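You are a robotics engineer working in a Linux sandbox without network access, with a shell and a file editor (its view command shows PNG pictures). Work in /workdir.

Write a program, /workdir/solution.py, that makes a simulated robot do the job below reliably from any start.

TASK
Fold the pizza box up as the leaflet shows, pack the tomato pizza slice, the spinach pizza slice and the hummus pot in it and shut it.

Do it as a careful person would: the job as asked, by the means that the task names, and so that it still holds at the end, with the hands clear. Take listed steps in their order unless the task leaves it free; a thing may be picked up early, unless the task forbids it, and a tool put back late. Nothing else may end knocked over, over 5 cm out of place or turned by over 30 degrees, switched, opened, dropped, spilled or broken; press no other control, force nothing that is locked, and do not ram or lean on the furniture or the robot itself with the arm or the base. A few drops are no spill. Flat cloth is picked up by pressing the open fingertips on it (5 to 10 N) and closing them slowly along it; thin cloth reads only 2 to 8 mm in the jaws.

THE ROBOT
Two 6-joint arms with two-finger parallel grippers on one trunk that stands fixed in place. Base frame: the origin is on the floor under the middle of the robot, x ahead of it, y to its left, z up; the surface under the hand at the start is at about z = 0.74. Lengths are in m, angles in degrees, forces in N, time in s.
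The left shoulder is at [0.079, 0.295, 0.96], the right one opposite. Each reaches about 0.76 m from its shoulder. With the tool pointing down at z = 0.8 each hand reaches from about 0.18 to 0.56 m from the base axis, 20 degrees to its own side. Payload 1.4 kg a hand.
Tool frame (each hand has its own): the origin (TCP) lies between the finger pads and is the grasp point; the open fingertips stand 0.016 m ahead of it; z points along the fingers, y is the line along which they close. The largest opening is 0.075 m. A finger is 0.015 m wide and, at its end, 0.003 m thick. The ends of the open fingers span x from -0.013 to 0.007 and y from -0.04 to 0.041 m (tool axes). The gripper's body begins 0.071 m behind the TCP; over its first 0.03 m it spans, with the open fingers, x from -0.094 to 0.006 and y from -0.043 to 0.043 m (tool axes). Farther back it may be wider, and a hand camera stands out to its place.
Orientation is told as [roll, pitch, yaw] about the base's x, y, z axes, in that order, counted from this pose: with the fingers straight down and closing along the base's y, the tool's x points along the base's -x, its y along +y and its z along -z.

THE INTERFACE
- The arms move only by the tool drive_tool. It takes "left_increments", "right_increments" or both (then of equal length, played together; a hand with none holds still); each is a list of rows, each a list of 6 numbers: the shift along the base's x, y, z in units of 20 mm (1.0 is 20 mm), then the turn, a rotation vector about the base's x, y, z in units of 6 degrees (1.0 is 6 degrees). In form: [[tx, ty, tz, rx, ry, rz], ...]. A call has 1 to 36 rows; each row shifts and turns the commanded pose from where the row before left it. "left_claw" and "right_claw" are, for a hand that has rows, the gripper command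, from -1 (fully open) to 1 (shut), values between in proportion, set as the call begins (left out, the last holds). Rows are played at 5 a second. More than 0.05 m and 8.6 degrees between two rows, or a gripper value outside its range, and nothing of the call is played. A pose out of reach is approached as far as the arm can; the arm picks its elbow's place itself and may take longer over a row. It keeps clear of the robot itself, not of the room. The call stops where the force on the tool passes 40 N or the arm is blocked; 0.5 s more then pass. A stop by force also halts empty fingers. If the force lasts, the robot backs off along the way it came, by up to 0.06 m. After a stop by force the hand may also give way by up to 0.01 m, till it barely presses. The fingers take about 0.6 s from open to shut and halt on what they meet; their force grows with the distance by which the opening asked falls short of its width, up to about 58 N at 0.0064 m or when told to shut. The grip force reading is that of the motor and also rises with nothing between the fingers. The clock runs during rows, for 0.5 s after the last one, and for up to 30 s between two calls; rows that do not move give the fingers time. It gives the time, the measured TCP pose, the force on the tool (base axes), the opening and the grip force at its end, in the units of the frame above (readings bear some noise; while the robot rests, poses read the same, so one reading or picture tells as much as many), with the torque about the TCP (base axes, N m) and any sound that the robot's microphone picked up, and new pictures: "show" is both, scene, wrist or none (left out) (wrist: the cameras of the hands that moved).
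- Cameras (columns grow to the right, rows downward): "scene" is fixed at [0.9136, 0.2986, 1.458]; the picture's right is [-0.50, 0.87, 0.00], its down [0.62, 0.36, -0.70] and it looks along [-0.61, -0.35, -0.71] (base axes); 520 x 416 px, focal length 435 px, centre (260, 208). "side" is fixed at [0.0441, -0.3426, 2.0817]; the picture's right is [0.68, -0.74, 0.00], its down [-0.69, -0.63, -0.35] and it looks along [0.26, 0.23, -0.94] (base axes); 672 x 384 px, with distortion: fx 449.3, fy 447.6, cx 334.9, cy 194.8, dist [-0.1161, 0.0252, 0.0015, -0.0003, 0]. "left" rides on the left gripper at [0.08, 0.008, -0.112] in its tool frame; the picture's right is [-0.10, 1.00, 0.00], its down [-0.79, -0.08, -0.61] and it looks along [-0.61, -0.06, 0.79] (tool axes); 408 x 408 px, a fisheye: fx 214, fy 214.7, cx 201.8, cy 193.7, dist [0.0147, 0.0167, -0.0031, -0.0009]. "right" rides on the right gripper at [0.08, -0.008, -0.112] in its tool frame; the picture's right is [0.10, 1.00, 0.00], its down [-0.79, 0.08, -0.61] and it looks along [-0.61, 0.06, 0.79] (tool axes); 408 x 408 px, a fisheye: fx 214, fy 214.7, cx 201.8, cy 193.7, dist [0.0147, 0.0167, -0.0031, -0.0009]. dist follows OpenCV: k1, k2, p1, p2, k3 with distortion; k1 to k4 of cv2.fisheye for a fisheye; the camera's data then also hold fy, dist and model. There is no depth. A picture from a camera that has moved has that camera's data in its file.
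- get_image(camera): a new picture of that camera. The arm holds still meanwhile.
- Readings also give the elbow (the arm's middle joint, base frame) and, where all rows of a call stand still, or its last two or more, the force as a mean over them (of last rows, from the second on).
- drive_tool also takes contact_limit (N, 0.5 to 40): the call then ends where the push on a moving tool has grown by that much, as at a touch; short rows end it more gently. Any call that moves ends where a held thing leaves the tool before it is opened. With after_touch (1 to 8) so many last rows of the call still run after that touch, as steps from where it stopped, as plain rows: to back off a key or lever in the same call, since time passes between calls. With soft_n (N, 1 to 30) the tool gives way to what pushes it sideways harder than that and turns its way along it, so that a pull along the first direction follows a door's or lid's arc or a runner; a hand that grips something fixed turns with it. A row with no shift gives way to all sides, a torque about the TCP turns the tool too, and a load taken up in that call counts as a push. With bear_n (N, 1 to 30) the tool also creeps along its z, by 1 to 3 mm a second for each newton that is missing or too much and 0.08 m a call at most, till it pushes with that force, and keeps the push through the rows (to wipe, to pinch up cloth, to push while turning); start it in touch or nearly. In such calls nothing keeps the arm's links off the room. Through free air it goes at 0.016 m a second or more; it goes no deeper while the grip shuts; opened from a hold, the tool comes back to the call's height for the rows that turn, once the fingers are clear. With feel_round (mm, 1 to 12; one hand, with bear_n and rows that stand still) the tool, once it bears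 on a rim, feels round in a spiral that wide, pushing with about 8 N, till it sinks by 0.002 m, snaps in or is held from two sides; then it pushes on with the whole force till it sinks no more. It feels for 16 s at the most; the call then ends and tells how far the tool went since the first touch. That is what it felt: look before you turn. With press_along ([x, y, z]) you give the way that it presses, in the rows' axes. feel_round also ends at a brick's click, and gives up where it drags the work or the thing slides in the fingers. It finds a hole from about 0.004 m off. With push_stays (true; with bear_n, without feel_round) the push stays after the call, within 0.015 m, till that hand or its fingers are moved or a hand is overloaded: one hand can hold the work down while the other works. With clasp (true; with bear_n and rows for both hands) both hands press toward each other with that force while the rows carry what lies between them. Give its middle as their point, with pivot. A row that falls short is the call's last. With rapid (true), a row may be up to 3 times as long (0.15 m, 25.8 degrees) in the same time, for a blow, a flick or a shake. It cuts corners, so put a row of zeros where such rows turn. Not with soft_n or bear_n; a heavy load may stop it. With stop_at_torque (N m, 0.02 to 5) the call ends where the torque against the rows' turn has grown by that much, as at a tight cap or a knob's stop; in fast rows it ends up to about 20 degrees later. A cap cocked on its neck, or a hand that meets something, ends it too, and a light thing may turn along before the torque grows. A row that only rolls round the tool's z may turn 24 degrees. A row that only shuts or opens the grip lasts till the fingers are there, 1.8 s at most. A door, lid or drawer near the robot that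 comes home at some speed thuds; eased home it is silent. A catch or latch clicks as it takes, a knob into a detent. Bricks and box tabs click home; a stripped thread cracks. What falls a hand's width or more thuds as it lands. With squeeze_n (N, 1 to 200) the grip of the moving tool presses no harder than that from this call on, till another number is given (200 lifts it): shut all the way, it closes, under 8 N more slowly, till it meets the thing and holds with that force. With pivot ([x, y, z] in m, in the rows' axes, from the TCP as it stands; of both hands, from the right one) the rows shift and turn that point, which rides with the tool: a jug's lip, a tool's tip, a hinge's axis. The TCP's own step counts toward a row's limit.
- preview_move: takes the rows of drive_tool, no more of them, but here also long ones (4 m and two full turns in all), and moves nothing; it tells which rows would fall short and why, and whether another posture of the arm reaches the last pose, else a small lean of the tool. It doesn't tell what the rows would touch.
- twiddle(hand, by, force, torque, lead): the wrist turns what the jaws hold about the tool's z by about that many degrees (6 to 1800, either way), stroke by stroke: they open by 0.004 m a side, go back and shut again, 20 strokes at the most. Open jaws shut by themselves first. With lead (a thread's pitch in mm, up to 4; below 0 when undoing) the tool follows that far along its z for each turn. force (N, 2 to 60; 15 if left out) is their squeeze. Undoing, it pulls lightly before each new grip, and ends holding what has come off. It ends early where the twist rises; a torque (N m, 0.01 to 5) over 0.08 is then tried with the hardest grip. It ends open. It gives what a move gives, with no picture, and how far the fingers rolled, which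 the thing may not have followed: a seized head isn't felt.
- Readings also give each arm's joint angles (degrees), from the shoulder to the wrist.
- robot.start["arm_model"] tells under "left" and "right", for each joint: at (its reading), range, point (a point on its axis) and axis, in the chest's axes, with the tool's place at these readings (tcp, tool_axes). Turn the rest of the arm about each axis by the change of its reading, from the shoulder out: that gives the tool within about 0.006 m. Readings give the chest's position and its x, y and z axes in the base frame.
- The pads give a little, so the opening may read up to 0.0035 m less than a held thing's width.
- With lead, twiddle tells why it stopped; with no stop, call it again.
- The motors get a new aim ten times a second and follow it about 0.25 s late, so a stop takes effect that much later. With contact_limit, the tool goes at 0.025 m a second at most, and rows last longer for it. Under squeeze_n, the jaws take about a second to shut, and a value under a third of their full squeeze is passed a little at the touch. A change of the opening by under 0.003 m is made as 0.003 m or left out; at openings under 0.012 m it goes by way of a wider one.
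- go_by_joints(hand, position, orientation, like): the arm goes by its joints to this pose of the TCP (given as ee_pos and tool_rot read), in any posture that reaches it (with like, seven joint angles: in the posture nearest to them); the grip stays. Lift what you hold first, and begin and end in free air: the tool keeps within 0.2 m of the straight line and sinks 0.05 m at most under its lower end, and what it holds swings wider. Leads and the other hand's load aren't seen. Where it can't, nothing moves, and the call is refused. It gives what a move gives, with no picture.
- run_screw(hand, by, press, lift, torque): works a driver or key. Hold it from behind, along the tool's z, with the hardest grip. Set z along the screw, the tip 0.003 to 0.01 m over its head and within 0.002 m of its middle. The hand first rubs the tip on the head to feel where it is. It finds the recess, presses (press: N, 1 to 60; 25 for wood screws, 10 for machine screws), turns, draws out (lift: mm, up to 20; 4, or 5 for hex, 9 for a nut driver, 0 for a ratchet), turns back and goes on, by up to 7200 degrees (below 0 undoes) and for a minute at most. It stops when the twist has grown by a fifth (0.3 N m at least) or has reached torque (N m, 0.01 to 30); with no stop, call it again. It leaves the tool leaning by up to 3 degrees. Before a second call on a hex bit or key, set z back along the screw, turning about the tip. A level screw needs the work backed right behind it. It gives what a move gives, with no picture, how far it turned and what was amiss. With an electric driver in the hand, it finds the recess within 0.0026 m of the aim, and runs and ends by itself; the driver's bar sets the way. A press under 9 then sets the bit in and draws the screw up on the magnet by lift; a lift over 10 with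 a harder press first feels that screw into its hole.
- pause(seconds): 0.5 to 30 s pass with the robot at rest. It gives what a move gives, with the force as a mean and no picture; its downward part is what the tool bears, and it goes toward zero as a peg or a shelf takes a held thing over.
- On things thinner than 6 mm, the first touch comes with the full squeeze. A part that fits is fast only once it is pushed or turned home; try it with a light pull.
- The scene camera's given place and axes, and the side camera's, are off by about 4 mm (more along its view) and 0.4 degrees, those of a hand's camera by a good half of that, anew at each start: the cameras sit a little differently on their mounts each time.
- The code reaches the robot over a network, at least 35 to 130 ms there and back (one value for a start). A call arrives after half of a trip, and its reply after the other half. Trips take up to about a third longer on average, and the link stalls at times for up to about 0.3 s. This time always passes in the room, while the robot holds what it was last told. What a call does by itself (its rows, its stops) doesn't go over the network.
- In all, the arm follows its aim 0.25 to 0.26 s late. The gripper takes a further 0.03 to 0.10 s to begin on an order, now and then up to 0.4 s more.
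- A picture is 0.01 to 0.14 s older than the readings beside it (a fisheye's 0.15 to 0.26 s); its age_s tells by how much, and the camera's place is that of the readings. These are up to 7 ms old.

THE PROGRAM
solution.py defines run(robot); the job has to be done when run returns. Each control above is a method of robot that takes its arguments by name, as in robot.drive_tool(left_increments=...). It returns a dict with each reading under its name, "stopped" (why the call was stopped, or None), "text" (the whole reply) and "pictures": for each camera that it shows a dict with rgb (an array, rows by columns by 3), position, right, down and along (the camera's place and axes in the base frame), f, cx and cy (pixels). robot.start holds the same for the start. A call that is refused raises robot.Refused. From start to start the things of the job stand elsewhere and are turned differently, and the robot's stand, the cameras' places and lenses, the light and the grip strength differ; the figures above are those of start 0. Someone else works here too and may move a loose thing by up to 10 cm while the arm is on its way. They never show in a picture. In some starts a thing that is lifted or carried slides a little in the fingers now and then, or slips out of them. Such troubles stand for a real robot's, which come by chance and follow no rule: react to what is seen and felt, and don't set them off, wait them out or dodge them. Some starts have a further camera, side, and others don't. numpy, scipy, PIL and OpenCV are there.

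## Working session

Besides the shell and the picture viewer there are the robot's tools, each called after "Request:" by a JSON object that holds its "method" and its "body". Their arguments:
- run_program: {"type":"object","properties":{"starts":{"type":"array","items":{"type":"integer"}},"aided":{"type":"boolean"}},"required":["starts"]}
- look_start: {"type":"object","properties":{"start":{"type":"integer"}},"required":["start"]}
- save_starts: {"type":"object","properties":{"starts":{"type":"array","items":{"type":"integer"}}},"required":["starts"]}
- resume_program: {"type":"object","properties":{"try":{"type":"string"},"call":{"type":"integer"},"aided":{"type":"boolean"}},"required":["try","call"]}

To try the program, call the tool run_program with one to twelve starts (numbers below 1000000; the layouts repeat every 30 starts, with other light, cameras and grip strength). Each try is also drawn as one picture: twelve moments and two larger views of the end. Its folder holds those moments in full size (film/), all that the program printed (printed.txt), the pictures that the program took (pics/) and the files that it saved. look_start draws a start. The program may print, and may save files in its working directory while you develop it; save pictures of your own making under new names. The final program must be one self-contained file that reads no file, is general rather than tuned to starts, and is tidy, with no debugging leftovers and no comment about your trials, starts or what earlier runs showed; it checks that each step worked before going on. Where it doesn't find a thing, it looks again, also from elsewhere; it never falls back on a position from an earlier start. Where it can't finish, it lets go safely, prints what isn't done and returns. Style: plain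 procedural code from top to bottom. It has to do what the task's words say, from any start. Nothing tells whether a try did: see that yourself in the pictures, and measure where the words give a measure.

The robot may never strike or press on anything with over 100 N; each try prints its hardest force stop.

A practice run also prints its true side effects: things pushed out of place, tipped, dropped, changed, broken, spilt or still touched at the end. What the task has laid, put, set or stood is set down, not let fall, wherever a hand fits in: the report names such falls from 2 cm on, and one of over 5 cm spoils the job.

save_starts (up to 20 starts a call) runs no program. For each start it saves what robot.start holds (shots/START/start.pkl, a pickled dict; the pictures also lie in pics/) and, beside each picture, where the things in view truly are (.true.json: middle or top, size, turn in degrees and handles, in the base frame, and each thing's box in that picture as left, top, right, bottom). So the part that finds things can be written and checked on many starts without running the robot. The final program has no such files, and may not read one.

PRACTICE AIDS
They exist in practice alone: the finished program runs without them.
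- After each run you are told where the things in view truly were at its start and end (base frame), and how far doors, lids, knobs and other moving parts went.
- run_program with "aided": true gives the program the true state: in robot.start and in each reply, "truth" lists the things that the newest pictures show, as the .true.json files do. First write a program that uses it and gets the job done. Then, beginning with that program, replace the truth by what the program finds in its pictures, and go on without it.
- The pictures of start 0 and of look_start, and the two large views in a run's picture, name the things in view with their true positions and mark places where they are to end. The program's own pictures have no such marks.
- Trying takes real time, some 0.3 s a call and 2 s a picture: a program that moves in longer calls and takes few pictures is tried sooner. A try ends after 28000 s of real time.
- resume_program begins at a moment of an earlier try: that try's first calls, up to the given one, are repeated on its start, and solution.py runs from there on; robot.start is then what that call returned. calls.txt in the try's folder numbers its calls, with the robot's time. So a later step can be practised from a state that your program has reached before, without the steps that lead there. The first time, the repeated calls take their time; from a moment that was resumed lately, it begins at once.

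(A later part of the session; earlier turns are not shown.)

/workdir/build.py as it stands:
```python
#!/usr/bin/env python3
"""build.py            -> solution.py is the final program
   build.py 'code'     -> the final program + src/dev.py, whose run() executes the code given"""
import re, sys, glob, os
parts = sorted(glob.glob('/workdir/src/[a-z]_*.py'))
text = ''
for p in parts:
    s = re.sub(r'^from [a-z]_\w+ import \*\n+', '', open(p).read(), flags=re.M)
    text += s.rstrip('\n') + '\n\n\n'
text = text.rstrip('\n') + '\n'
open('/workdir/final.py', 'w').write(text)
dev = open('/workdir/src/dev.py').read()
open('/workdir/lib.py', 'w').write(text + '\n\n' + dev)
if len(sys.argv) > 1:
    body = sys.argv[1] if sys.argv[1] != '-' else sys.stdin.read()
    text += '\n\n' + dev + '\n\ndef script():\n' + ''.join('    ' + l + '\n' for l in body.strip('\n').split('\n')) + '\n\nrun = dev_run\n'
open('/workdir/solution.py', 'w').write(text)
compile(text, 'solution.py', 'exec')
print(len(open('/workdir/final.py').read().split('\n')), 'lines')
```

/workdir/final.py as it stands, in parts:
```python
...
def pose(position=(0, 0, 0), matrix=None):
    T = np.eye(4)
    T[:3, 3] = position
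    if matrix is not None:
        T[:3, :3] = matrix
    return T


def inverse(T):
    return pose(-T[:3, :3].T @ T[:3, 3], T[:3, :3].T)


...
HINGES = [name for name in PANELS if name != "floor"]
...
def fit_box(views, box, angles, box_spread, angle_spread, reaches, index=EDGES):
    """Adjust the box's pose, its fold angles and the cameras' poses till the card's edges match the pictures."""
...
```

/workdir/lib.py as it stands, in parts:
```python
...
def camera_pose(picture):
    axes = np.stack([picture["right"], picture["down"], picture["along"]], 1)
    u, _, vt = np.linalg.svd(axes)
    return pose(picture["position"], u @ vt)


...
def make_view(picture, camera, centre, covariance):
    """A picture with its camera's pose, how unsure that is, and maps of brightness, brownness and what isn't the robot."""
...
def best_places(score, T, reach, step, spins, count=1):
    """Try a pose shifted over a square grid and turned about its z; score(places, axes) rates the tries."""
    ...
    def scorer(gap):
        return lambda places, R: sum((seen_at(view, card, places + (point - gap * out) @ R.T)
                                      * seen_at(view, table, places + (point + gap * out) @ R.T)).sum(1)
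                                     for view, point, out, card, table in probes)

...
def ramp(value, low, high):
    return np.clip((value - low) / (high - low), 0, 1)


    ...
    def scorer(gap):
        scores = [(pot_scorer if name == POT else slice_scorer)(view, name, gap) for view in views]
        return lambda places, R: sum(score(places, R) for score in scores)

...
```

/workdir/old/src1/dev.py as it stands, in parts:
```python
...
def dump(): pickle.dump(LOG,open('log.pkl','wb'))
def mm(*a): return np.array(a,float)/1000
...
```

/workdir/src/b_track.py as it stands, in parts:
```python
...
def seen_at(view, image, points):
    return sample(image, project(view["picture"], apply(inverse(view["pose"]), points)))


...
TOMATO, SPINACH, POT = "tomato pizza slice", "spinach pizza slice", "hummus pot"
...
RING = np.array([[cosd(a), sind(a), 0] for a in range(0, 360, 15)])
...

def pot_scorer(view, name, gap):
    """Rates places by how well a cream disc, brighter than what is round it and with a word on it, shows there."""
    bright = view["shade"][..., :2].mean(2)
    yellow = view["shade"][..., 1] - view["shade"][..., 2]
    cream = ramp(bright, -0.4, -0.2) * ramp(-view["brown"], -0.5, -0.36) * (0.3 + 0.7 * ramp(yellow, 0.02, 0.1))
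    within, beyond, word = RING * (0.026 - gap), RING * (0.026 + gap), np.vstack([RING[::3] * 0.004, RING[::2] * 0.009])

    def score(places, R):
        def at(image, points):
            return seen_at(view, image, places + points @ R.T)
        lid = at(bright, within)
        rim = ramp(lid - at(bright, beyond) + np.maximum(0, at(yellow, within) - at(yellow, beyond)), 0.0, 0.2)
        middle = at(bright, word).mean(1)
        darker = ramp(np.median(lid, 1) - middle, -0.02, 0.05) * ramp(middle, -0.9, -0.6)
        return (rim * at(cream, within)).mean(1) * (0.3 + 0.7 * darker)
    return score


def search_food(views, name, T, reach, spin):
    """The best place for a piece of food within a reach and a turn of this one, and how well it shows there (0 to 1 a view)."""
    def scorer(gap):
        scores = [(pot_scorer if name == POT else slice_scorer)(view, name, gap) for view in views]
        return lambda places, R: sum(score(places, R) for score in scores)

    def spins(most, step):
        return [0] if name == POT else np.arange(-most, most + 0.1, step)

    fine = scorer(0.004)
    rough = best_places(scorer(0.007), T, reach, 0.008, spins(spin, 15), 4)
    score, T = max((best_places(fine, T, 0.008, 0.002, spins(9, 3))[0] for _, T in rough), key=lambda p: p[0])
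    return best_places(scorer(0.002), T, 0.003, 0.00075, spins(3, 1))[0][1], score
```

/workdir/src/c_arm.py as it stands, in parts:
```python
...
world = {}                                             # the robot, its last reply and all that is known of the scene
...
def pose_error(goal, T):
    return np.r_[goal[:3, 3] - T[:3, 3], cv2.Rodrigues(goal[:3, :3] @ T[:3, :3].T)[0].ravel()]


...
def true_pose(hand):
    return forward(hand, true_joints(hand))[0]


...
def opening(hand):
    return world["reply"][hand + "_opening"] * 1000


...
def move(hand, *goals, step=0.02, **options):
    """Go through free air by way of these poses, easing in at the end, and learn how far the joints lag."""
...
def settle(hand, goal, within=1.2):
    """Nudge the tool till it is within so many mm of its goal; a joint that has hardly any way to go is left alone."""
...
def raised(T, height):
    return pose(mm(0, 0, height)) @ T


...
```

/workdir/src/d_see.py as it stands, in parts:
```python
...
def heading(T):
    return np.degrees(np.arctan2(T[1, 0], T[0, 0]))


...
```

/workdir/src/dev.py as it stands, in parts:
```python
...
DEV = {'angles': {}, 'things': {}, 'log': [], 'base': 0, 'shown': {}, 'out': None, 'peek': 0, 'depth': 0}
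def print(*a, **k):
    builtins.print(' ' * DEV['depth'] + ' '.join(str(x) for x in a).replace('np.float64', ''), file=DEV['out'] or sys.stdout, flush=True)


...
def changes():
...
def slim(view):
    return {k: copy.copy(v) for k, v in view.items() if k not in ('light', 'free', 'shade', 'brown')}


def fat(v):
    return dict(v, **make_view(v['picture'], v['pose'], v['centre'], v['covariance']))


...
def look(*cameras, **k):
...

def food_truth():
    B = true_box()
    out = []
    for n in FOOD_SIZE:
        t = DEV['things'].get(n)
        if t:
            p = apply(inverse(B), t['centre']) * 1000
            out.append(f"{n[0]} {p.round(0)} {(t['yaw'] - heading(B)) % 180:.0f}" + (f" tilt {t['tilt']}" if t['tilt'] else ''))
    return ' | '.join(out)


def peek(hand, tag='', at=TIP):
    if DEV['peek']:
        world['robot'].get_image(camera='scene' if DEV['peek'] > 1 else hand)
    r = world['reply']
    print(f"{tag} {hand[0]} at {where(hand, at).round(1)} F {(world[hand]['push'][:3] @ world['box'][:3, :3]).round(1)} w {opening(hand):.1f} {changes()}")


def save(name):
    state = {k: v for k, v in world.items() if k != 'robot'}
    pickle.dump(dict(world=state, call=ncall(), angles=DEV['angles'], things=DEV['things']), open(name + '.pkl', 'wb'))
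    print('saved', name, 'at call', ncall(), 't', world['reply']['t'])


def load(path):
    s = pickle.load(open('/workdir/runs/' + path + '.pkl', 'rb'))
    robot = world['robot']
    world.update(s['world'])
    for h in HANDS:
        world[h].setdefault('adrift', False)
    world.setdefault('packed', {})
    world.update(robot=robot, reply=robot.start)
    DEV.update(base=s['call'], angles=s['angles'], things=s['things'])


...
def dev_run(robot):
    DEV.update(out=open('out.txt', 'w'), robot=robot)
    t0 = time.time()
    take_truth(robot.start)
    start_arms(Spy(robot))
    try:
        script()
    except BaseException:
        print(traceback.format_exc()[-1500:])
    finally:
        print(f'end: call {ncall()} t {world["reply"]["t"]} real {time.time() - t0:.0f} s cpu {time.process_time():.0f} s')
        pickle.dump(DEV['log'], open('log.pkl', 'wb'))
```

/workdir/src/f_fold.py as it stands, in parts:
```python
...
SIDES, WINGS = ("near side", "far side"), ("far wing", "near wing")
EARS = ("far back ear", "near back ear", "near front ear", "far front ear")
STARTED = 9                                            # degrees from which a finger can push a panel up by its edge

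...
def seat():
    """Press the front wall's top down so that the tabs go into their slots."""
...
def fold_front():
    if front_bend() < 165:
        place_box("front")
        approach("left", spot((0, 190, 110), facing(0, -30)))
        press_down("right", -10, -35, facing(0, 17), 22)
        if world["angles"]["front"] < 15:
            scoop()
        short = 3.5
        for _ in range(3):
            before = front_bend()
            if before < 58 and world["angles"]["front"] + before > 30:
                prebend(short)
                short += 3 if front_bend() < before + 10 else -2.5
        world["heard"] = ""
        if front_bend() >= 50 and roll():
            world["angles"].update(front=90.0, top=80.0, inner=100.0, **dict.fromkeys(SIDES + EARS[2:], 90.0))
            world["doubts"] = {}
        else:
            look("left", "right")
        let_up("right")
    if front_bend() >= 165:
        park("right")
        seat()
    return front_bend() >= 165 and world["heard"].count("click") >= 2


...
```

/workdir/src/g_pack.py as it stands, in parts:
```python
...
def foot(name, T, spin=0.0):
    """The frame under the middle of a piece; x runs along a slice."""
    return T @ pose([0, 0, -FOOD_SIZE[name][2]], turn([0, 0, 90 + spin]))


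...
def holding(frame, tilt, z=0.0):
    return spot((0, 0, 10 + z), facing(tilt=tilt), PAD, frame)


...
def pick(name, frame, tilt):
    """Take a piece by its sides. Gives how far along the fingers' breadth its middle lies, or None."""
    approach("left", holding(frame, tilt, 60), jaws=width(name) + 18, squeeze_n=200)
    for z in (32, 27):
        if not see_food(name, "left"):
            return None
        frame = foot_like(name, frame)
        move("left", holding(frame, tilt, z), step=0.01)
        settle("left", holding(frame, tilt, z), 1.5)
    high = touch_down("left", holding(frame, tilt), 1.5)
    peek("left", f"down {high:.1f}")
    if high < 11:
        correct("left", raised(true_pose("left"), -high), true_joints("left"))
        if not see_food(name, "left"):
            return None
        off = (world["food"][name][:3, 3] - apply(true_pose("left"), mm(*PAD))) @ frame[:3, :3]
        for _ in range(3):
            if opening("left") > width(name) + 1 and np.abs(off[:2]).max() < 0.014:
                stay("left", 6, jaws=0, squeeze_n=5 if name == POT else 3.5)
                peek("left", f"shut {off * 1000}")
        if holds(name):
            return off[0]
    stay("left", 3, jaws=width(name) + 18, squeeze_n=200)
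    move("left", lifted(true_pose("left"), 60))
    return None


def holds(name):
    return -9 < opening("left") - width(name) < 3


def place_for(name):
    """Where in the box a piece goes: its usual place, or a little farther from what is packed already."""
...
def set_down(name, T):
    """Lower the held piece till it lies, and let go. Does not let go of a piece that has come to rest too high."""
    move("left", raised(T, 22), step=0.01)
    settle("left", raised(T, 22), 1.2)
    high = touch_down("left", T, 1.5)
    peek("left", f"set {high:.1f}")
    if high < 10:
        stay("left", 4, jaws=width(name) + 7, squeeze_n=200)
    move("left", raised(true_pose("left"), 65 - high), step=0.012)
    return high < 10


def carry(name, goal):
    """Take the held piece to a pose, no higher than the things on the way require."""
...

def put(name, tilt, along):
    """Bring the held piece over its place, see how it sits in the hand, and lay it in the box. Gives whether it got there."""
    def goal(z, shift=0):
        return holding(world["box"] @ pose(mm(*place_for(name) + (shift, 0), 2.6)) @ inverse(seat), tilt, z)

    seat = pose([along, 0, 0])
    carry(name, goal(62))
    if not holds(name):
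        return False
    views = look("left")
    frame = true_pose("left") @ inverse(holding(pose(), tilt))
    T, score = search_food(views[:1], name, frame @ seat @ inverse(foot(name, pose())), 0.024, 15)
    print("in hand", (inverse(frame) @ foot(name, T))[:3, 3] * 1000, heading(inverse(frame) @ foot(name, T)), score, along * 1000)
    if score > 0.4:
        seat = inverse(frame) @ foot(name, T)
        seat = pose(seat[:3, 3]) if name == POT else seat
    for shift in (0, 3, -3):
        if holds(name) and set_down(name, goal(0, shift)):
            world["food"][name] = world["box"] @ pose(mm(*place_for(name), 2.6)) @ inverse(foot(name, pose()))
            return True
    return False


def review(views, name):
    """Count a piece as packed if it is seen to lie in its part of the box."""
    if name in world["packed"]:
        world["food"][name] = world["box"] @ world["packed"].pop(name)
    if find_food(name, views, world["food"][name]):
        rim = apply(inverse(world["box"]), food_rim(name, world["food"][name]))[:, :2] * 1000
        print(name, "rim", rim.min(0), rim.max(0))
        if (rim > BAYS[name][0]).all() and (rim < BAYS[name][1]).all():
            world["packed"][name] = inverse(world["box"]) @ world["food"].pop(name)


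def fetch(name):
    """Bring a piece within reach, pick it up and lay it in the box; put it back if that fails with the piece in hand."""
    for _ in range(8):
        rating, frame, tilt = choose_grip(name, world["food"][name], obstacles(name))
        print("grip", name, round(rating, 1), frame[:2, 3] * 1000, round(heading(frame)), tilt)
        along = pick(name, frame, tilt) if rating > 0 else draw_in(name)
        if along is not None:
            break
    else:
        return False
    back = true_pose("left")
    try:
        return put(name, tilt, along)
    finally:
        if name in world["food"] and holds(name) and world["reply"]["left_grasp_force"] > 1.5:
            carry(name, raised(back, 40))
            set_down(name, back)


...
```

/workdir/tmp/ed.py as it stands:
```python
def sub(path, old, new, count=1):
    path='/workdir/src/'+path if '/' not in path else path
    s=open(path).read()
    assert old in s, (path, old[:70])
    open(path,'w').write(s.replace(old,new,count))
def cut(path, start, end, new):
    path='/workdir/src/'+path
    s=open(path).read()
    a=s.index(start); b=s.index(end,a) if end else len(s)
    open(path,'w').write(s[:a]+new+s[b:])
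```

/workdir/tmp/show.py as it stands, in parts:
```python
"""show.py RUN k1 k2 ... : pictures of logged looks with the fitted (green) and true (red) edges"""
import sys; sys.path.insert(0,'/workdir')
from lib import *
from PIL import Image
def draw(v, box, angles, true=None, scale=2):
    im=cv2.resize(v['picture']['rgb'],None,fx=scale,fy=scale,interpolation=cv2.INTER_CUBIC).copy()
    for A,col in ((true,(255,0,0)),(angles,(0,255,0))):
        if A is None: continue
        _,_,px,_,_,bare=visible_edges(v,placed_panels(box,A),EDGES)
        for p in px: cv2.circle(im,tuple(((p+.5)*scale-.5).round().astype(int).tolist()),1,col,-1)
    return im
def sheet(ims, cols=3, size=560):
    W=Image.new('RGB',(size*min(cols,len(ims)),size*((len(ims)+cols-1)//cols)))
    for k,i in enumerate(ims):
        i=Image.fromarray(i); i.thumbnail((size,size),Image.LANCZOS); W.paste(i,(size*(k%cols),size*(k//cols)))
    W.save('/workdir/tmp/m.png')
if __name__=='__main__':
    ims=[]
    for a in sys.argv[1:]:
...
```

```bash
cd /workdir && ls runs/080_start14/pics | head -60 | tr '\n' ' '; sed -n 1,70p runs/080_start14/calls.txt | cut -c1-150 | tail -5; python3 - <<'EOF'
import glob
from PIL import Image
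fs=sorted(glob.glob('/workdir/runs/080_start14/pics/*left.png'))
print(len(fs))
pick=[fs[k] for k in (1,3,4,5,6,7,13,14,16,17,18,19)]
W=Image.new('RGB',(408*4,408*3))
for k,f in enumerate(pick): W.paste(Image.open(f),(408*(k%4),408*(k//4)))
W.save('/workdir/tmp/m.png'); print([f[-13:-9] for f in pick])
EOF
```

```text
557_left.json 557_left.png 560_left.json 560_left.png 566_left.json 566_left.png 567_left.json 567_left.png 569_left.json 569_left.png 571_left.json 571_left.png 579_left.json 579_left.png 583_left.json 583_left.png 586_left.json 586_left.png 588_left.json 588_left.png 592_left.json 592_left.png 593_left.json 593_left.png 595_left.json 595_left.png 597_left.json 597_left.png 604_left.json 604_left.png 608_left.json 608_left.png 610_left.json 610_left.png 616_left.json 616_left.png 618_left.json 618_left.png 619_scene.json 619_scene.png 620_side.json 620_side.png 622_left.json 622_left.png 624_left.json 624_left.png 626_left.json 626_left.png 627_scene.json 627_scene.png 628_side.json 628_side.png 630_left.json 630_left.png 633_left.json 633_left.png 635_left.json 635_left.png 636_scene.json 636_scene.png 66 131.7 s drive_tool
67 133.2 s drive_tool
68 134.8 s drive_tool
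69 136.4 s drive_tool
70 137.9 s drive_tool
68
['/560', '/567', '/569', '/571', '/579', '/583', '/597', '/604', '/610', '/616', '/618', '/622']
```

View /workdir/tmp/m.png

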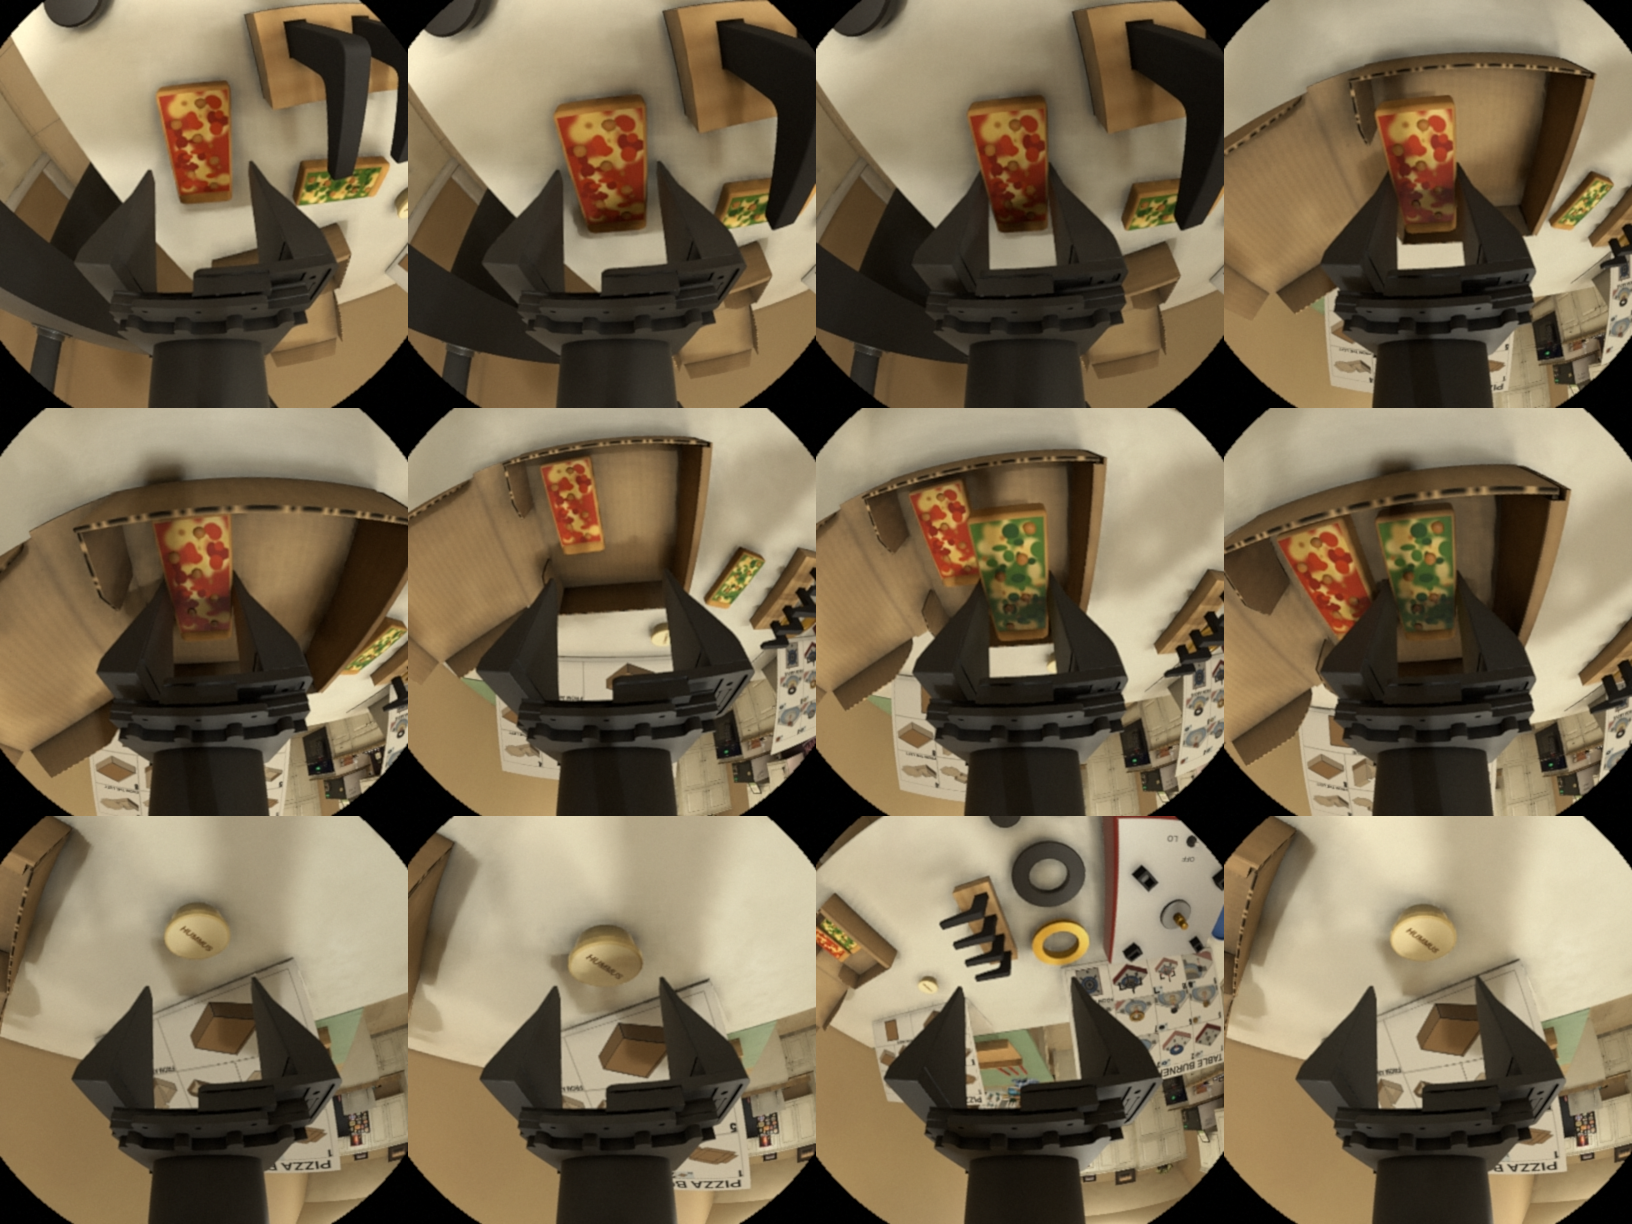

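```bash
cd /workdir && python3 - <<'EOF'
from lib import *
from PIL import Image
ims=[]
for k in (610,616):
    rgb=np.array(Image.open(f'runs/080_start14/pics/{k}_left.png').convert('RGB'))
    v=make_view({'rgb':rgb},None,None,None)
    s=v['shade'][60:220,120:280]
    for m,lo,hi in ((s[...,:2].mean(2),-0.8,0.2),(s[...,1]-s[...,2],-0.05,0.4),(s[...,0]-s[...,1],-0.05,0.2)):
        ims.append(cv2.resize((ramp(m,lo,hi)*255).astype(np.uint8),None,fx=2,fy=2))
    print((s[...,1]-s[...,2])[40:130:6,82].round(2).tolist()); print(s[...,:2].mean(2)[40:130:6,82].round(2).tolist())
Image.fromarray(np.vstack([np.hstack(ims[:3]),np.hstack(ims[3:])])).save('tmp/m.png')
EOF
cat tmp/food1.py tmp/food0.py
```

```text
[0.23000000417232513, 0.17000000178813934, 0.18000000715255737, 0.1899999976158142, 0.25999999046325684, 0.3100000023841858, 0.27000001072883606, 0.20999999344348907, 0.07999999821186066, 0.09000000357627869, 0.10000000149011612, 0.10000000149011612, 0.09000000357627869, 0.09000000357627869, 0.05000000074505806]
[-0.10999999940395355, -0.07999999821186066, -0.10000000149011612, -0.14000000059604645, -0.4300000071525574, -0.5099999904632568, -0.3400000035762787, -0.38999998569488525, -0.3700000047683716, -0.3700000047683716, -0.3799999952316284, -0.47999998927116394, -0.5899999737739563, -0.7400000095367432, -0.5199999809265137]
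[0.03999999910593033, 0.03999999910593033, 0.30000001192092896, 0.3400000035762787, 0.3400000035762787, 0.20000000298023224, 0.20000000298023224, 0.23999999463558197, 0.23999999463558197, 0.28999999165534973, 0.23999999463558197, 0.23999999463558197, 0.12999999523162842, 0.12999999523162842, 0.12999999523162842]
[-0.3100000023841858, -0.5, -0.9100000262260437, -0.6700000166893005, -0.3799999952316284, -0.23999999463558197, -0.2800000011920929, -0.4000000059604645, -0.5400000214576721, -0.8600000143051147, -0.5199999809265137, -0.46000000834465027, -0.5, -0.49000000953674316, -0.5299999713897705]
from init import *
S=pickle.load(open('views.pkl','rb'))
use=sys.argv[1].split(',')
for s,(V,tr) in S.items():
    vs=[make_view(v['picture'],v['pose'],v['centre'],v['covariance']) for c,v in V.items() if c in use]; out=[]; t0=time.time()
    for n in FOOD_SIZE:
        t=tr[n]; G=pose([*t['centre'][:2],t['foot_top_z'][1]],turn([0,0,t['yaw']]))
        T,sc=search_food(vs,n,pose([.5,.1,.74+FOOD_SIZE[n][2]]),.33,180); e=pose_error(T,G)
        f=[(pot_scorer if n==POT else slice_scorer)(v,n,.007) for v in vs]
        alt=[round(float(q),2) for q,U in best_places(lambda p,R:sum(g(p,R) for g in f),pose([.5,.1,.74+FOOD_SIZE[n][2]]),.33,.008,[0] if n==POT else np.arange(0,180,30),12) if np.linalg.norm(U[:2,3]-G[:2,3])>.06][:1]
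        out.append(f"{np.linalg.norm(e[:2])*1000:4.0f}mm {0 if n==POT else np.degrees(e[5]):4.0f}d {sc:.2f} {alt}")
    print(s,' | '.join(out),f'{time.time()-t0:.0f}s')
from init import *
rows=[];S={}
for s in range(30):
    V=views_of(s); tr=truth(s); b=tr['pizza box']; B=pose([*b['centre'][:2],0.74],turn([0,0,b['yaw']-180]))
    if s<3 or s==29: print(b['centre'][2],end=' ')
    assert abs(b['centre'][2]-0.741)<1e-4
    for c,v in V.items():
        b1=search_box([v],B,FLAT,0.06,8) if c in HANDS else B
        v['pose']=B@inverse(b1)@v['pose']
        fit_box([v],B,FLAT,[1e-4]*3+[.01]*3,{n:.2 for n in HINGES},(10,6,4,3,2))
    S[s]=({c:{k:x for k,x in v.items() if k in('picture','pose','centre','covariance')} for c,v in V.items()},tr)
    if s%3==1:
        row=[]
        for n in ('tomato pizza slice','spinach pizza slice','hummus pot'):
            t=tr[n]; T=pose([*t['centre'][:2],t['foot_top_z'][1]],turn([0,0,t['yaw']]))
            X,Y=np.meshgrid(np.arange(-.045,.045,.0008),np.arange(-.065,.065,.0008))
            for c in ('scene','left'): row.append(seen_at(V[c],V[c]['picture']['rgb'],apply(T,np.stack([X,Y,X*0],-1)))[...,::-1])
        rows.append(np.hstack(row))
pickle.dump(S,open('views.pkl','wb'))
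cv2.imwrite('a.png',np.hstack([np.vstack(rows[:5]),np.vstack(rows[5:])]))
```

View /workdir/tmp/m.png

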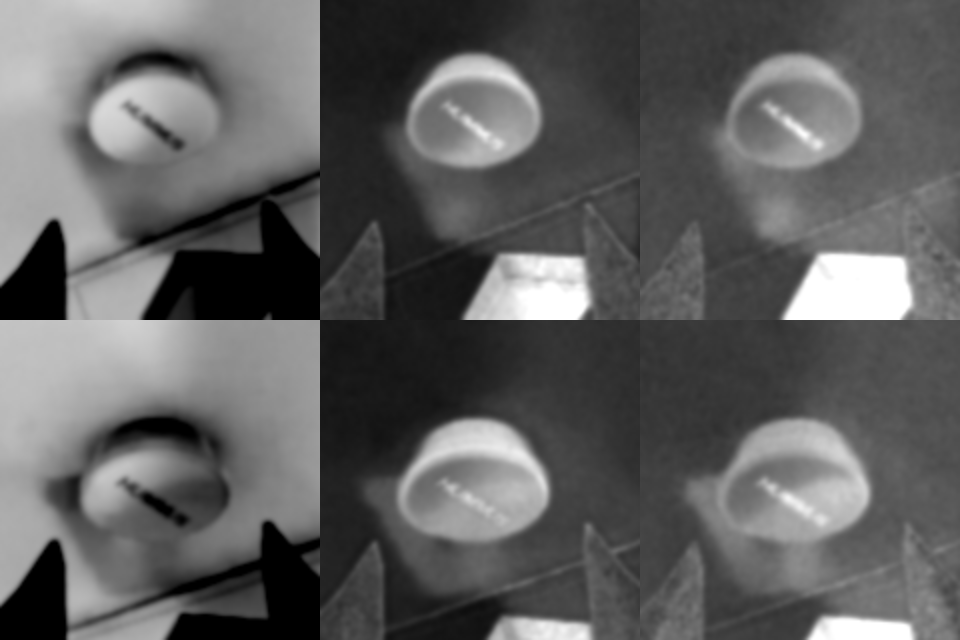

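```bash
cd /workdir && python3 - <<'EOF'
import sys; sys.path.insert(0,'tmp')
from show import *
L=pickle.load(open('runs/080_start14/log.pkl','rb'))
ims=[]
for k in (1,3,6):
    l=L[k]; v=fat(l['views'][0])
    A={**l['angles'],**l['true_angles']}
    play=dict.fromkeys(HINGES,0.2)
    p0=v['pose'].copy()
    box,A2,_=fit_box([v],l['box'],A,[.002,.002,.0002,.1,.1,.6],play,(6,4,3,2,2))
    print(k,(pose_error(inverse(box)@v['pose'],inverse(l['box'])@p0)*[1000,1000,1000,57,57,57]).round(1),{n:round(l['angles'][n]-A[n],1) for n in A if abs(l['angles'][n]-A[n])>1.5})
    ims.append(draw(v,box,A2,None,3)[:800,150:1100])
Image.fromarray(np.hstack(ims[1:])).save('tmp/m.png')
EOF
```

```text
1 [-1.1 -2.5 -1.9  0.1 -0.4  0.1] {'front': (6.6), 'top': (-1.8), 'inner': (4.5), 'far side': (1.6), 'far front ear': (2.6), 'far wing': (1.9), 'near front ear': (3.3), 'near back ear': (2.7)}
3 [-0.8 -2.7 -1.2  0.2 -0.3  0.1] {'front': (6.7), 'top': (-3.4), 'inner': (2.7), 'far side': (2.0), 'far front ear': (2.3), 'far wing': (1.8), 'near side': (2.0), 'near front ear': (2.6), 'near back ear': (1.8)}
6 [-0.8 -0.1 -0.1 -0.2 -0.1  0. ] {'front': (7.3), 'top': (-1.9), 'inner': (4.0), 'far front ear': (3.9), 'far wing': (1.8), 'near front ear': (3.3)}
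```

View /workdir/tmp/m.png

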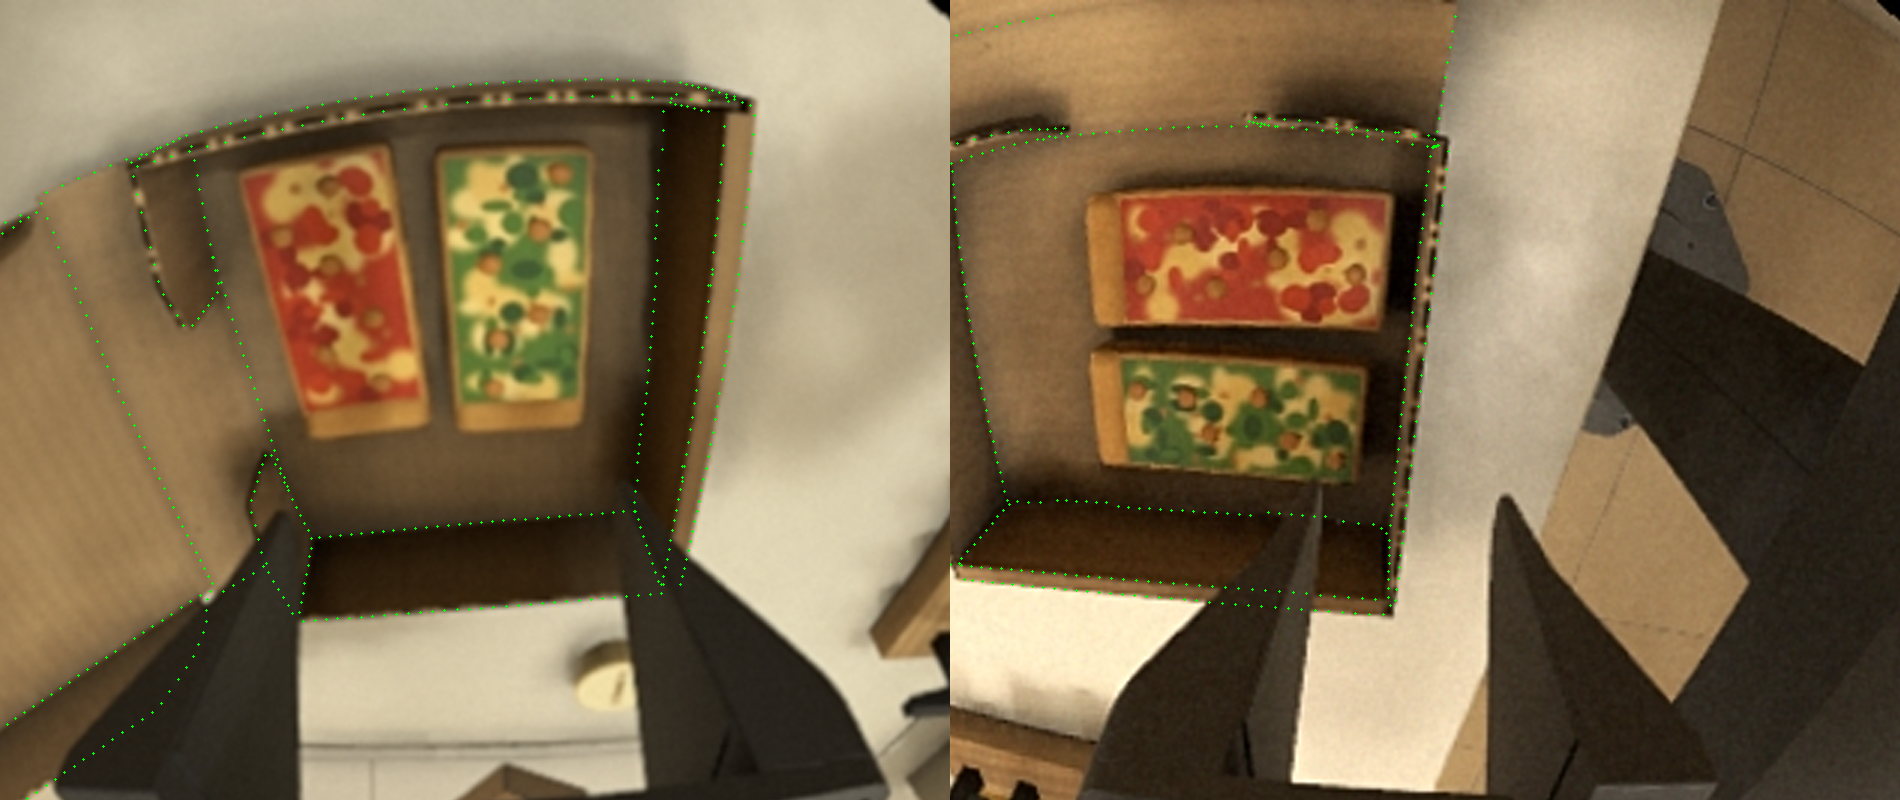

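```bash
cd /workdir && cat > tmp/t.py <<'EOF'
import sys; sys.path.insert(0,'/workdir/tmp')
from ed import *
cut('b_track.py','def pot_scorer(','def search_food(','''def pot_scorer(view, name, gap):
    """Rates places by how well a cream disc, brighter or yellower than what is round it and with a word on it, shows there."""
    bright = view["shade"][..., :2].mean(2)
    yellow = view["shade"][..., 1] - view["shade"][..., 2]
    cream = ramp(bright, -1.0, -0.7) * ramp(-view["brown"], -0.6, -0.45) * ramp(yellow, 0.02, 0.12)
    within, beyond, word = RING * (0.026 - gap), RING * (0.026 + gap), np.vstack([RING[::3] * 0.004, RING[::2] * 0.009])

    def score(places, R):
        def at(image, points):
            return seen_at(view, image, places + points @ R.T)
        lid = at(bright, within)
        rim = ramp(np.maximum(0, lid - at(bright, beyond)) + 2 * np.maximum(0, at(yellow, within) - at(yellow, beyond)), 0.0, 0.2)
        middle = at(bright, word).mean(1)
        darker = ramp(np.percentile(lid, 75, axis=1) - middle, -0.02, 0.05) * ramp(middle - np.median(lid, 1), -0.6, -0.35)
        return (rim * at(cream, within)).mean(1) * (0.3 + 0.7 * darker)
    return score


''')
sub('f_fold.py','''            world["angles"].update(front=90.0, top=80.0, inner=100.0, **dict.fromkeys(SIDES + EARS[2:], 90.0))
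            world["doubts"] = {}
''','''            world["angles"].update(LATCHED)
            world["doubts"] = {}
''')
sub('f_fold.py','''        seat()
''','''        seat()
    if world["heard"].count("click") >= 2:
        world["angles"].update(LATCHED)
        world["play"].update(dict.fromkeys(LATCHED, 0.05))
''')
sub('f_fold.py','STARTED = 9 ','LATCHED = {"top": 82.0, "inner": 97.0, **dict.fromkeys(("front", *SIDES, *EARS[2:]), 89.5)}\nSTARTED = 9 ')
cut('g_pack.py','def put(name, tilt, along):','def review(','''def put(name, tilt, along):
    """Bring the held piece over its place, see how it sits in the hand, and lay it in the box. Gives whether it got there."""
    def goal(z, shift=0):
        return holding(place @ pose([shift / 1000 - along, 0, 0]), tilt, z)

    spot_in_box, top = pose(mm(*place_for(name), 2.6)), inverse(foot(name, pose()))
    place = world["box"] @ spot_in_box
    carry(name, goal(62))
    if not holds(name):
        return False
    views = look("left")
    place, frame = world["box"] @ spot_in_box, true_pose("left") @ inverse(holding(pose(), tilt))
    T, score = search_food(views[:1], name, frame @ pose([along, 0, 0]) @ top, 0.024, 0)
    print("in hand", (inverse(frame) @ T)[:3, 3] * 1000, round(score, 2), round(along * 1000, 1), place_for(name))
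    if score > 0.4:
        along = (inverse(frame) @ T)[0, 3]
    for shift in (0, 3, -3):
        if holds(name) and set_down(name, goal(0, shift)):
            world["food"][name] = place @ top
            return True
    return False


''')
sub('g_pack.py','''    move("left", raised(T, 22), step=0.01)
    settle("left", raised(T, 22), 1.2)
''','''    for z in (22, 7):
        move("left", raised(T, z), step=0.008)
        settle("left", raised(T, z), 1.2)
''')
sub('g_pack.py',' and world["reply"]["left_grasp_force"] > 1.5','')
sub('g_pack.py','if name in world["food"] and holds(name):','if holds(name):')
sub('dev.py','def food_truth():','''_find_food = find_food


def find_food(name, views, near=None):
    keep = []
    global search_food
    plain = search_food
    def spy(*a):
        keep.append(plain(*a)); return keep[-1]
    search_food = spy
    try:
        ok = _find_food(name, views, near)
    finally:
        search_food = plain
    T, score = keep[-1]
    t = DEV['things'].get(name)
    err = '' if t is None else f"err {((T[:2, 3] - t['centre'][:2]) * 1000).round(0)}" + ('' if name == POT else f" {(heading(T) - t['yaw'] + 90) % 180 - 90:.0f}")
    if not ok or score < 0.65 or near is None:
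        print(f"food#{len(DEV.setdefault('food', []))} {name[:6]} {score:.2f} {'' if ok else 'MISSED'} {err}")
    DEV.setdefault('food', []).append(dict(name=name, views=[slim(v) for v in views], near=near, T=T, score=score, true=copy.deepcopy(t), box=world['box']))
    return ok


def food_truth():''')
sub('dev.py',"        pickle.dump(DEV['log'], open('log.pkl', 'wb'))","        pickle.dump(DEV['log'], open('log.pkl', 'wb'))\n        pickle.dump(DEV.get('food', []), open('food.pkl', 'wb'))")
sub('dev.py',"w {opening(hand):.1f} {changes()}","w {opening(hand):.1f}/{r[hand + '_grasp_force']:.0f} {changes()}")
sub('dev.py',"    DEV.update(base=s['call'], angles=s['angles'], things=s['things'])","    DEV.update(base=s['call'], angles=s['angles'], things=s['things'], shown=dict(s['angles']))")
EOF
python3 tmp/t.py && ./build.py && cd tmp && cat init.py | head -20 && sed -i 's/^for s,(V,tr) in S.items():/for s,(V,tr) in S.items():/' food1.py && python3 food1.py scene,left | awk -F'|' '{print substr($1,1,3) $3}' | paste - - 
```

```text
1887 lines
from trk import *
from c_arm import *
import json
from lay import truth
class Rb: pass
FLAT={n:0. for n in HINGES}
def views_of(s):
    r=Rb(); r.start=pickle.load(open(f'/workdir/shots/{s}/start.pkl','rb')); start_arms(r); V={}
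    for c,p in r.start['pictures'].items():
        if c in HANDS:
            T,J=forward(c,true_joints(c)); A=J*np.r_[[np.pi/180]*3,[1]*3][:,None]
            M,q=fit_mount(p,inverse(read_pose(r.start,c))@camera_pose(p),1 if c=='right' else -1)
            V[c]=make_view(p,T@M,T[:3,3],A@np.diag((3*np.array([.3,.5,.5,.8,.8,.8]))**2)@A.T+np.diag([1e-3]*3+[.1]*3)**2)
        else: V[c]=make_view(p,camera_pose(p),np.array(p['position']),np.diag([.004]*3+[.35]*3)**2)
    return V
def ortho(v,z=0.74,x=(0.1,0.9),y=(-0.7,0.45),res=0.003):
    Y,X=np.meshgrid(np.arange(y[1],y[0],-res),np.arange(x[1],x[0],-res)); return seen_at(v,v['picture']['rgb'],np.stack([X,Y,X*0+z],-1))[...,::-1].copy()
if __name__=='__main__':
  ims=[]
  for s in range(30):
0      2mm    0d 1.71 [1.26] 8s	1      1mm    0d 1.14 [0.93] 7s
2     11mm    0d 1.30 [0.95] 7s	3    199mm    0d 1.36 [1.4] 7s
4      4mm    0d 1.19 [1.19] 6s	5      4mm    0d 1.98 [1.11] 6s
6    258mm    0d 0.66 [0.95] 7s	7      2mm    0d 1.45 [1.34] 8s
8    334mm    0d 0.77 [0.89] 7s	9      2mm    0d 1.17 [0.8] 7s
10     3mm    0d 2.00 [1.48] 8s	11   132mm    0d 1.47 [1.52] 8s
12   175mm    0d 1.19 [1.26] 7s	13     0mm    0d 1.29 [1.0] 7s
14     1mm    0d 1.95 [0.87] 7s	15     1mm    0d 1.97 [1.26] 7s
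16     2mm    0d 1.55 [1.02] 8s	17     4mm    0d 1.91 [0.94] 7s
18     4mm    0d 1.48 [1.14] 7s	19     5mm    0d 1.57 [1.25] 7s
20     1mm    0d 1.84 [1.03] 8s	21     5mm    0d 1.01 [0.99] 7s
22     1mm    0d 1.81 [1.07] 7s	23   184mm    0d 1.07 [1.0] 7s
24     4mm    0d 1.00 [1.0] 8s	25   118mm    0d 1.05 [1.21] 7s
26     5mm    0d 0.97 [0.96] 7s	27    52mm    0d 1.14 [0.97] 7s
28   144mm    0d 1.13 [1.28] 7s	29     4mm    0d 1.45 [1.26] 7s
```

```bash
cd /workdir && cat > tmp/pot.py <<'EOF'
import sys; sys.path.insert(0,'/workdir')
from lib import *
import json, glob
from PIL import Image
def dataset():
    S=pickle.load(open('/workdir/tmp/views.pkl','rb')); out=[]
    for s,(V,tr) in S.items():
        for c,v in V.items():
            if c!='right': out.append((f'{s}{c[:2]}',make_view(v['picture'],v['pose'],v['centre'],v['covariance']),np.array(tr[POT]['centre'][:2])))
    for k in (610,616,618,622,624):
        p=json.load(open(f'/workdir/runs/080_start14/pics/{k}_left.json')); p['rgb']=np.array(Image.open(f'/workdir/runs/080_start14/pics/{k}_left.png').convert('RGB'))
        out.append((f'c{k}',make_view(p,camera_pose(p),None,None),np.array([.589,.051])))
    for f in sorted(glob.glob('/workdir/runs/*/food.pkl')):
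        for k,l in enumerate(pickle.load(open(f,'rb'))):
            if l['name']==POT and l['true']:
                for v in l['views'][:1]: out.append((f"{f.split('/')[-2]}#{k}",fat(v),np.array(l['true']['centre'][:2])))
    return out
def crop(v,xy,half=0.045):
    X,Y=np.meshgrid(*[np.linspace(-half,half,72)]*2)
    return seen_at(v,v['picture']['rgb'],np.stack([X+xy[0],Y+xy[1],X*0+.761],-1))
def evaluate(scorer,D,show=True):
    res=[]
    for tag,v,xy in D:
        rough,fine=scorer(v,POT,.007),scorer(v,POT,.004)
        c=[best_places(fine,T,.008,.002,[0])[0] for _,T in best_places(rough,pose([.5,.12,.761]),.34,.008,[0],5)]
        t=best_places(fine,pose([*xy,.761]),.03 if tag[0]=='c' else .012,.002,[0])[0]
        f=max([x for x in c if np.linalg.norm(x[1][:2,3]-t[1][:2,3])>.03],key=lambda x:x[0])
        res.append((t[0],f[0],tag,v,t[1][:2,3],f[1][:2,3]))
    T,F=np.array([r[:2] for r in res]).T
    print('true',np.sort(T).round(2).tolist()[::3]); print('false',np.sort(F)[::-1][:20].round(2).tolist()); print('wrong',sum((F>T)&(F>.5)), 'close',[(r[2],round(float(r[0]),2)) for r in res if r[2][0]=='c' or '#' in r[2] and r[0]<.6])
    if show:
        def lab(im,x): im=im.copy(); cv2.putText(im,x,(1,10),0,.35,(0,0,255),1); return im
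        a=[lab(crop(r[3],r[4]),f'{r[2][-5:]} {r[0]:.2f}') for r in sorted(res,key=lambda r:r[0])[:42]]
        b=[lab(crop(r[3],r[5]),f'{r[2][-5:]} {r[1]:.2f}') for r in sorted(res,key=lambda r:-r[1])[:14]]
        Image.fromarray(np.vstack([np.hstack(a[:14]),np.hstack(a[14:28]),np.hstack(a[28:]),np.hstack(b)])).resize((1512,432)).save('/workdir/tmp/m.png')
if __name__=='__main__':
    evaluate(pot_scorer,dataset())
EOF
python3 - <<'EOF'
import sys; sys.path.insert(0,'/workdir/tmp')
from pot import *
np.set_printoptions(precision=2)
import builtins
evaluate(pot_scorer,dataset())
EOF
```

```text
true [0.0, 0.0, 0.05999999865889549, 0.14000000059604645, 0.1899999976158142, 0.23000000417232513, 0.28999999165534973, 0.41999998688697815, 0.49000000953674316, 0.5199999809265137, 0.5400000214576721, 0.6000000238418579, 0.6399999856948853, 0.7099999785423279, 0.7900000214576721, 0.8100000023841858, 0.8299999833106995, 0.8700000047683716, 0.9200000166893005, 0.9300000071525574, 0.9599999785423279, 0.9800000190734863, 0.9900000095367432, 0.9900000095367432, 1.0, 1.0, 1.0, 1.0, 1.0, 1.0, 1.0, 1.0]
false [0.9800000190734863, 0.9300000071525574, 0.9100000262260437, 0.8899999856948853, 0.8899999856948853, 0.8899999856948853, 0.8799999952316284, 0.8799999952316284, 0.8799999952316284, 0.8600000143051147, 0.8100000023841858, 0.8100000023841858, 0.800000011920929, 0.7900000214576721, 0.7900000214576721, 0.7799999713897705, 0.7799999713897705, 0.7799999713897705, 0.7799999713897705, 0.7699999809265137]
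wrong 39 close [('c610', 1.0), ('c616', 1.0), ('c618', 0.83), ('c622', 1.0), ('c624', 0.99)]
```

View /workdir/tmp/m.png

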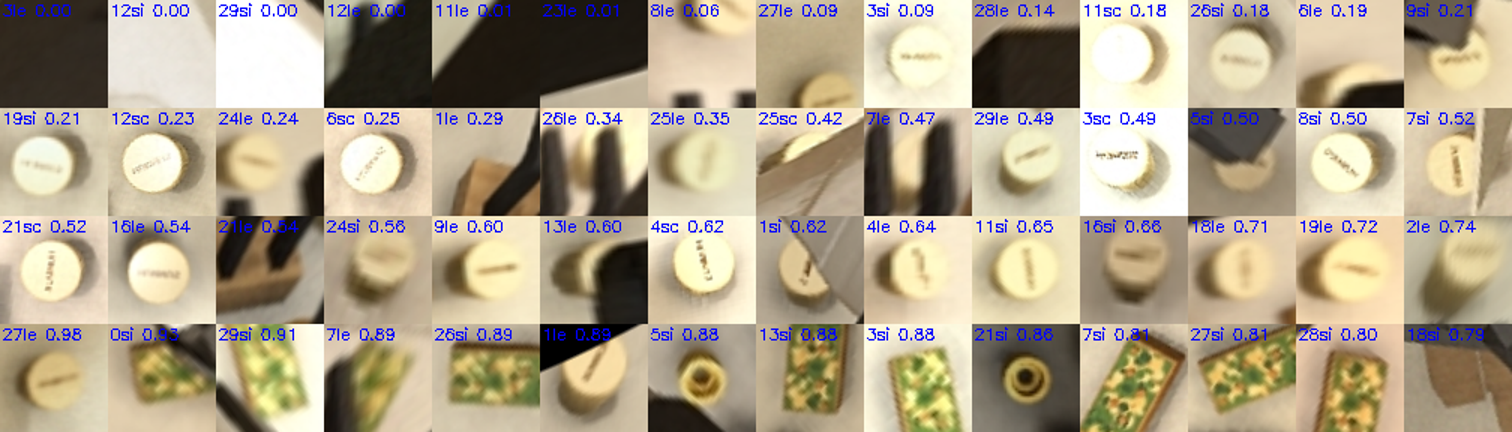

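```bash
cd /workdir && sed -i "s/np.sort(T).round(2)/np.sort(T).astype(float).round(2)/; s/np.sort(F)\[::-1\]\[:20\].round(2)/np.sort(F)[::-1][:20].astype(float).round(2)/; s/np.linalg.norm(x\[1\]\[:2,3\]-t\[1\]\[:2,3\])>.03/np.linalg.norm(x[1][:2,3]-xy)>.06/" tmp/pot.py && cat > tmp/t.py <<'EOF'
import sys; sys.path.insert(0,'/workdir/tmp')
from ed import *
cut('b_track.py','def pot_scorer(','def search_food(','''def pot_scorer(view, name, gap):
    """Rates places by how well an even cream disc, brighter or yellower than what is round it, with a word on it, shows there."""
    bright = view["shade"][..., :2].mean(2)
    red, yellow = view["shade"][..., 0] - view["shade"][..., 1], view["shade"][..., 1] - view["shade"][..., 2]
    cream = ramp(bright, -1.0, -0.7) * ramp(-red, -0.2, -0.14) * ramp(-yellow, -0.42, -0.33)
    cream *= np.maximum(ramp(yellow, 0.03, 0.11), 0.2 + 0.8 * ramp(bright, -0.05, 0.05))
    within, beyond, word = RING * (0.026 - gap), RING * (0.026 + gap), np.vstack([RING[::3] * 0.004, RING[::2] * 0.009])

    def score(places, R):
        def at(image, points):
            return seen_at(view, image, places + points @ R.T)
        lid = at(bright, within)
        rim = ramp(np.maximum(0, lid - at(bright, beyond)) + 2 * np.maximum(0, at(yellow, within) - at(yellow, beyond)), 0.0, 0.18)
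        even = ramp(-np.median(np.abs(lid - at(bright, RING * 0.015)), 1), -0.11, -0.06)
        middle = at(bright, word).mean(1)
        darker = ramp(np.percentile(lid, 75, axis=1) - middle, -0.02, 0.04) * ramp(middle - np.median(lid, 1), -0.55, -0.35)
        return (rim * at(cream, within)).mean(1) * even * (0.3 + 0.7 * darker)
    return score


''')
EOF
python3 tmp/t.py; ./build.py; python3 tmp/pot.py
```

```text
1889 lines
true [0.0, 0.01, 0.08, 0.14, 0.25, 0.32, 0.55, 0.58, 0.68, 0.75, 0.78, 0.82, 0.86, 0.92, 0.94, 0.96, 0.97, 0.98, 0.99, 1.0, 1.0, 1.0, 1.0, 1.0, 1.0, 1.0, 1.0, 1.0, 1.0, 1.0, 1.0, 1.0]
false [0.83, 0.78, 0.77, 0.76, 0.73, 0.73, 0.72, 0.71, 0.71, 0.7, 0.7, 0.7, 0.7, 0.69, 0.69, 0.68, 0.68, 0.68, 0.68, 0.67]
wrong 17 close [('c610', 1.0), ('c616', 1.0), ('c618', 0.92), ('c622', 1.0), ('c624', 0.99)]
```

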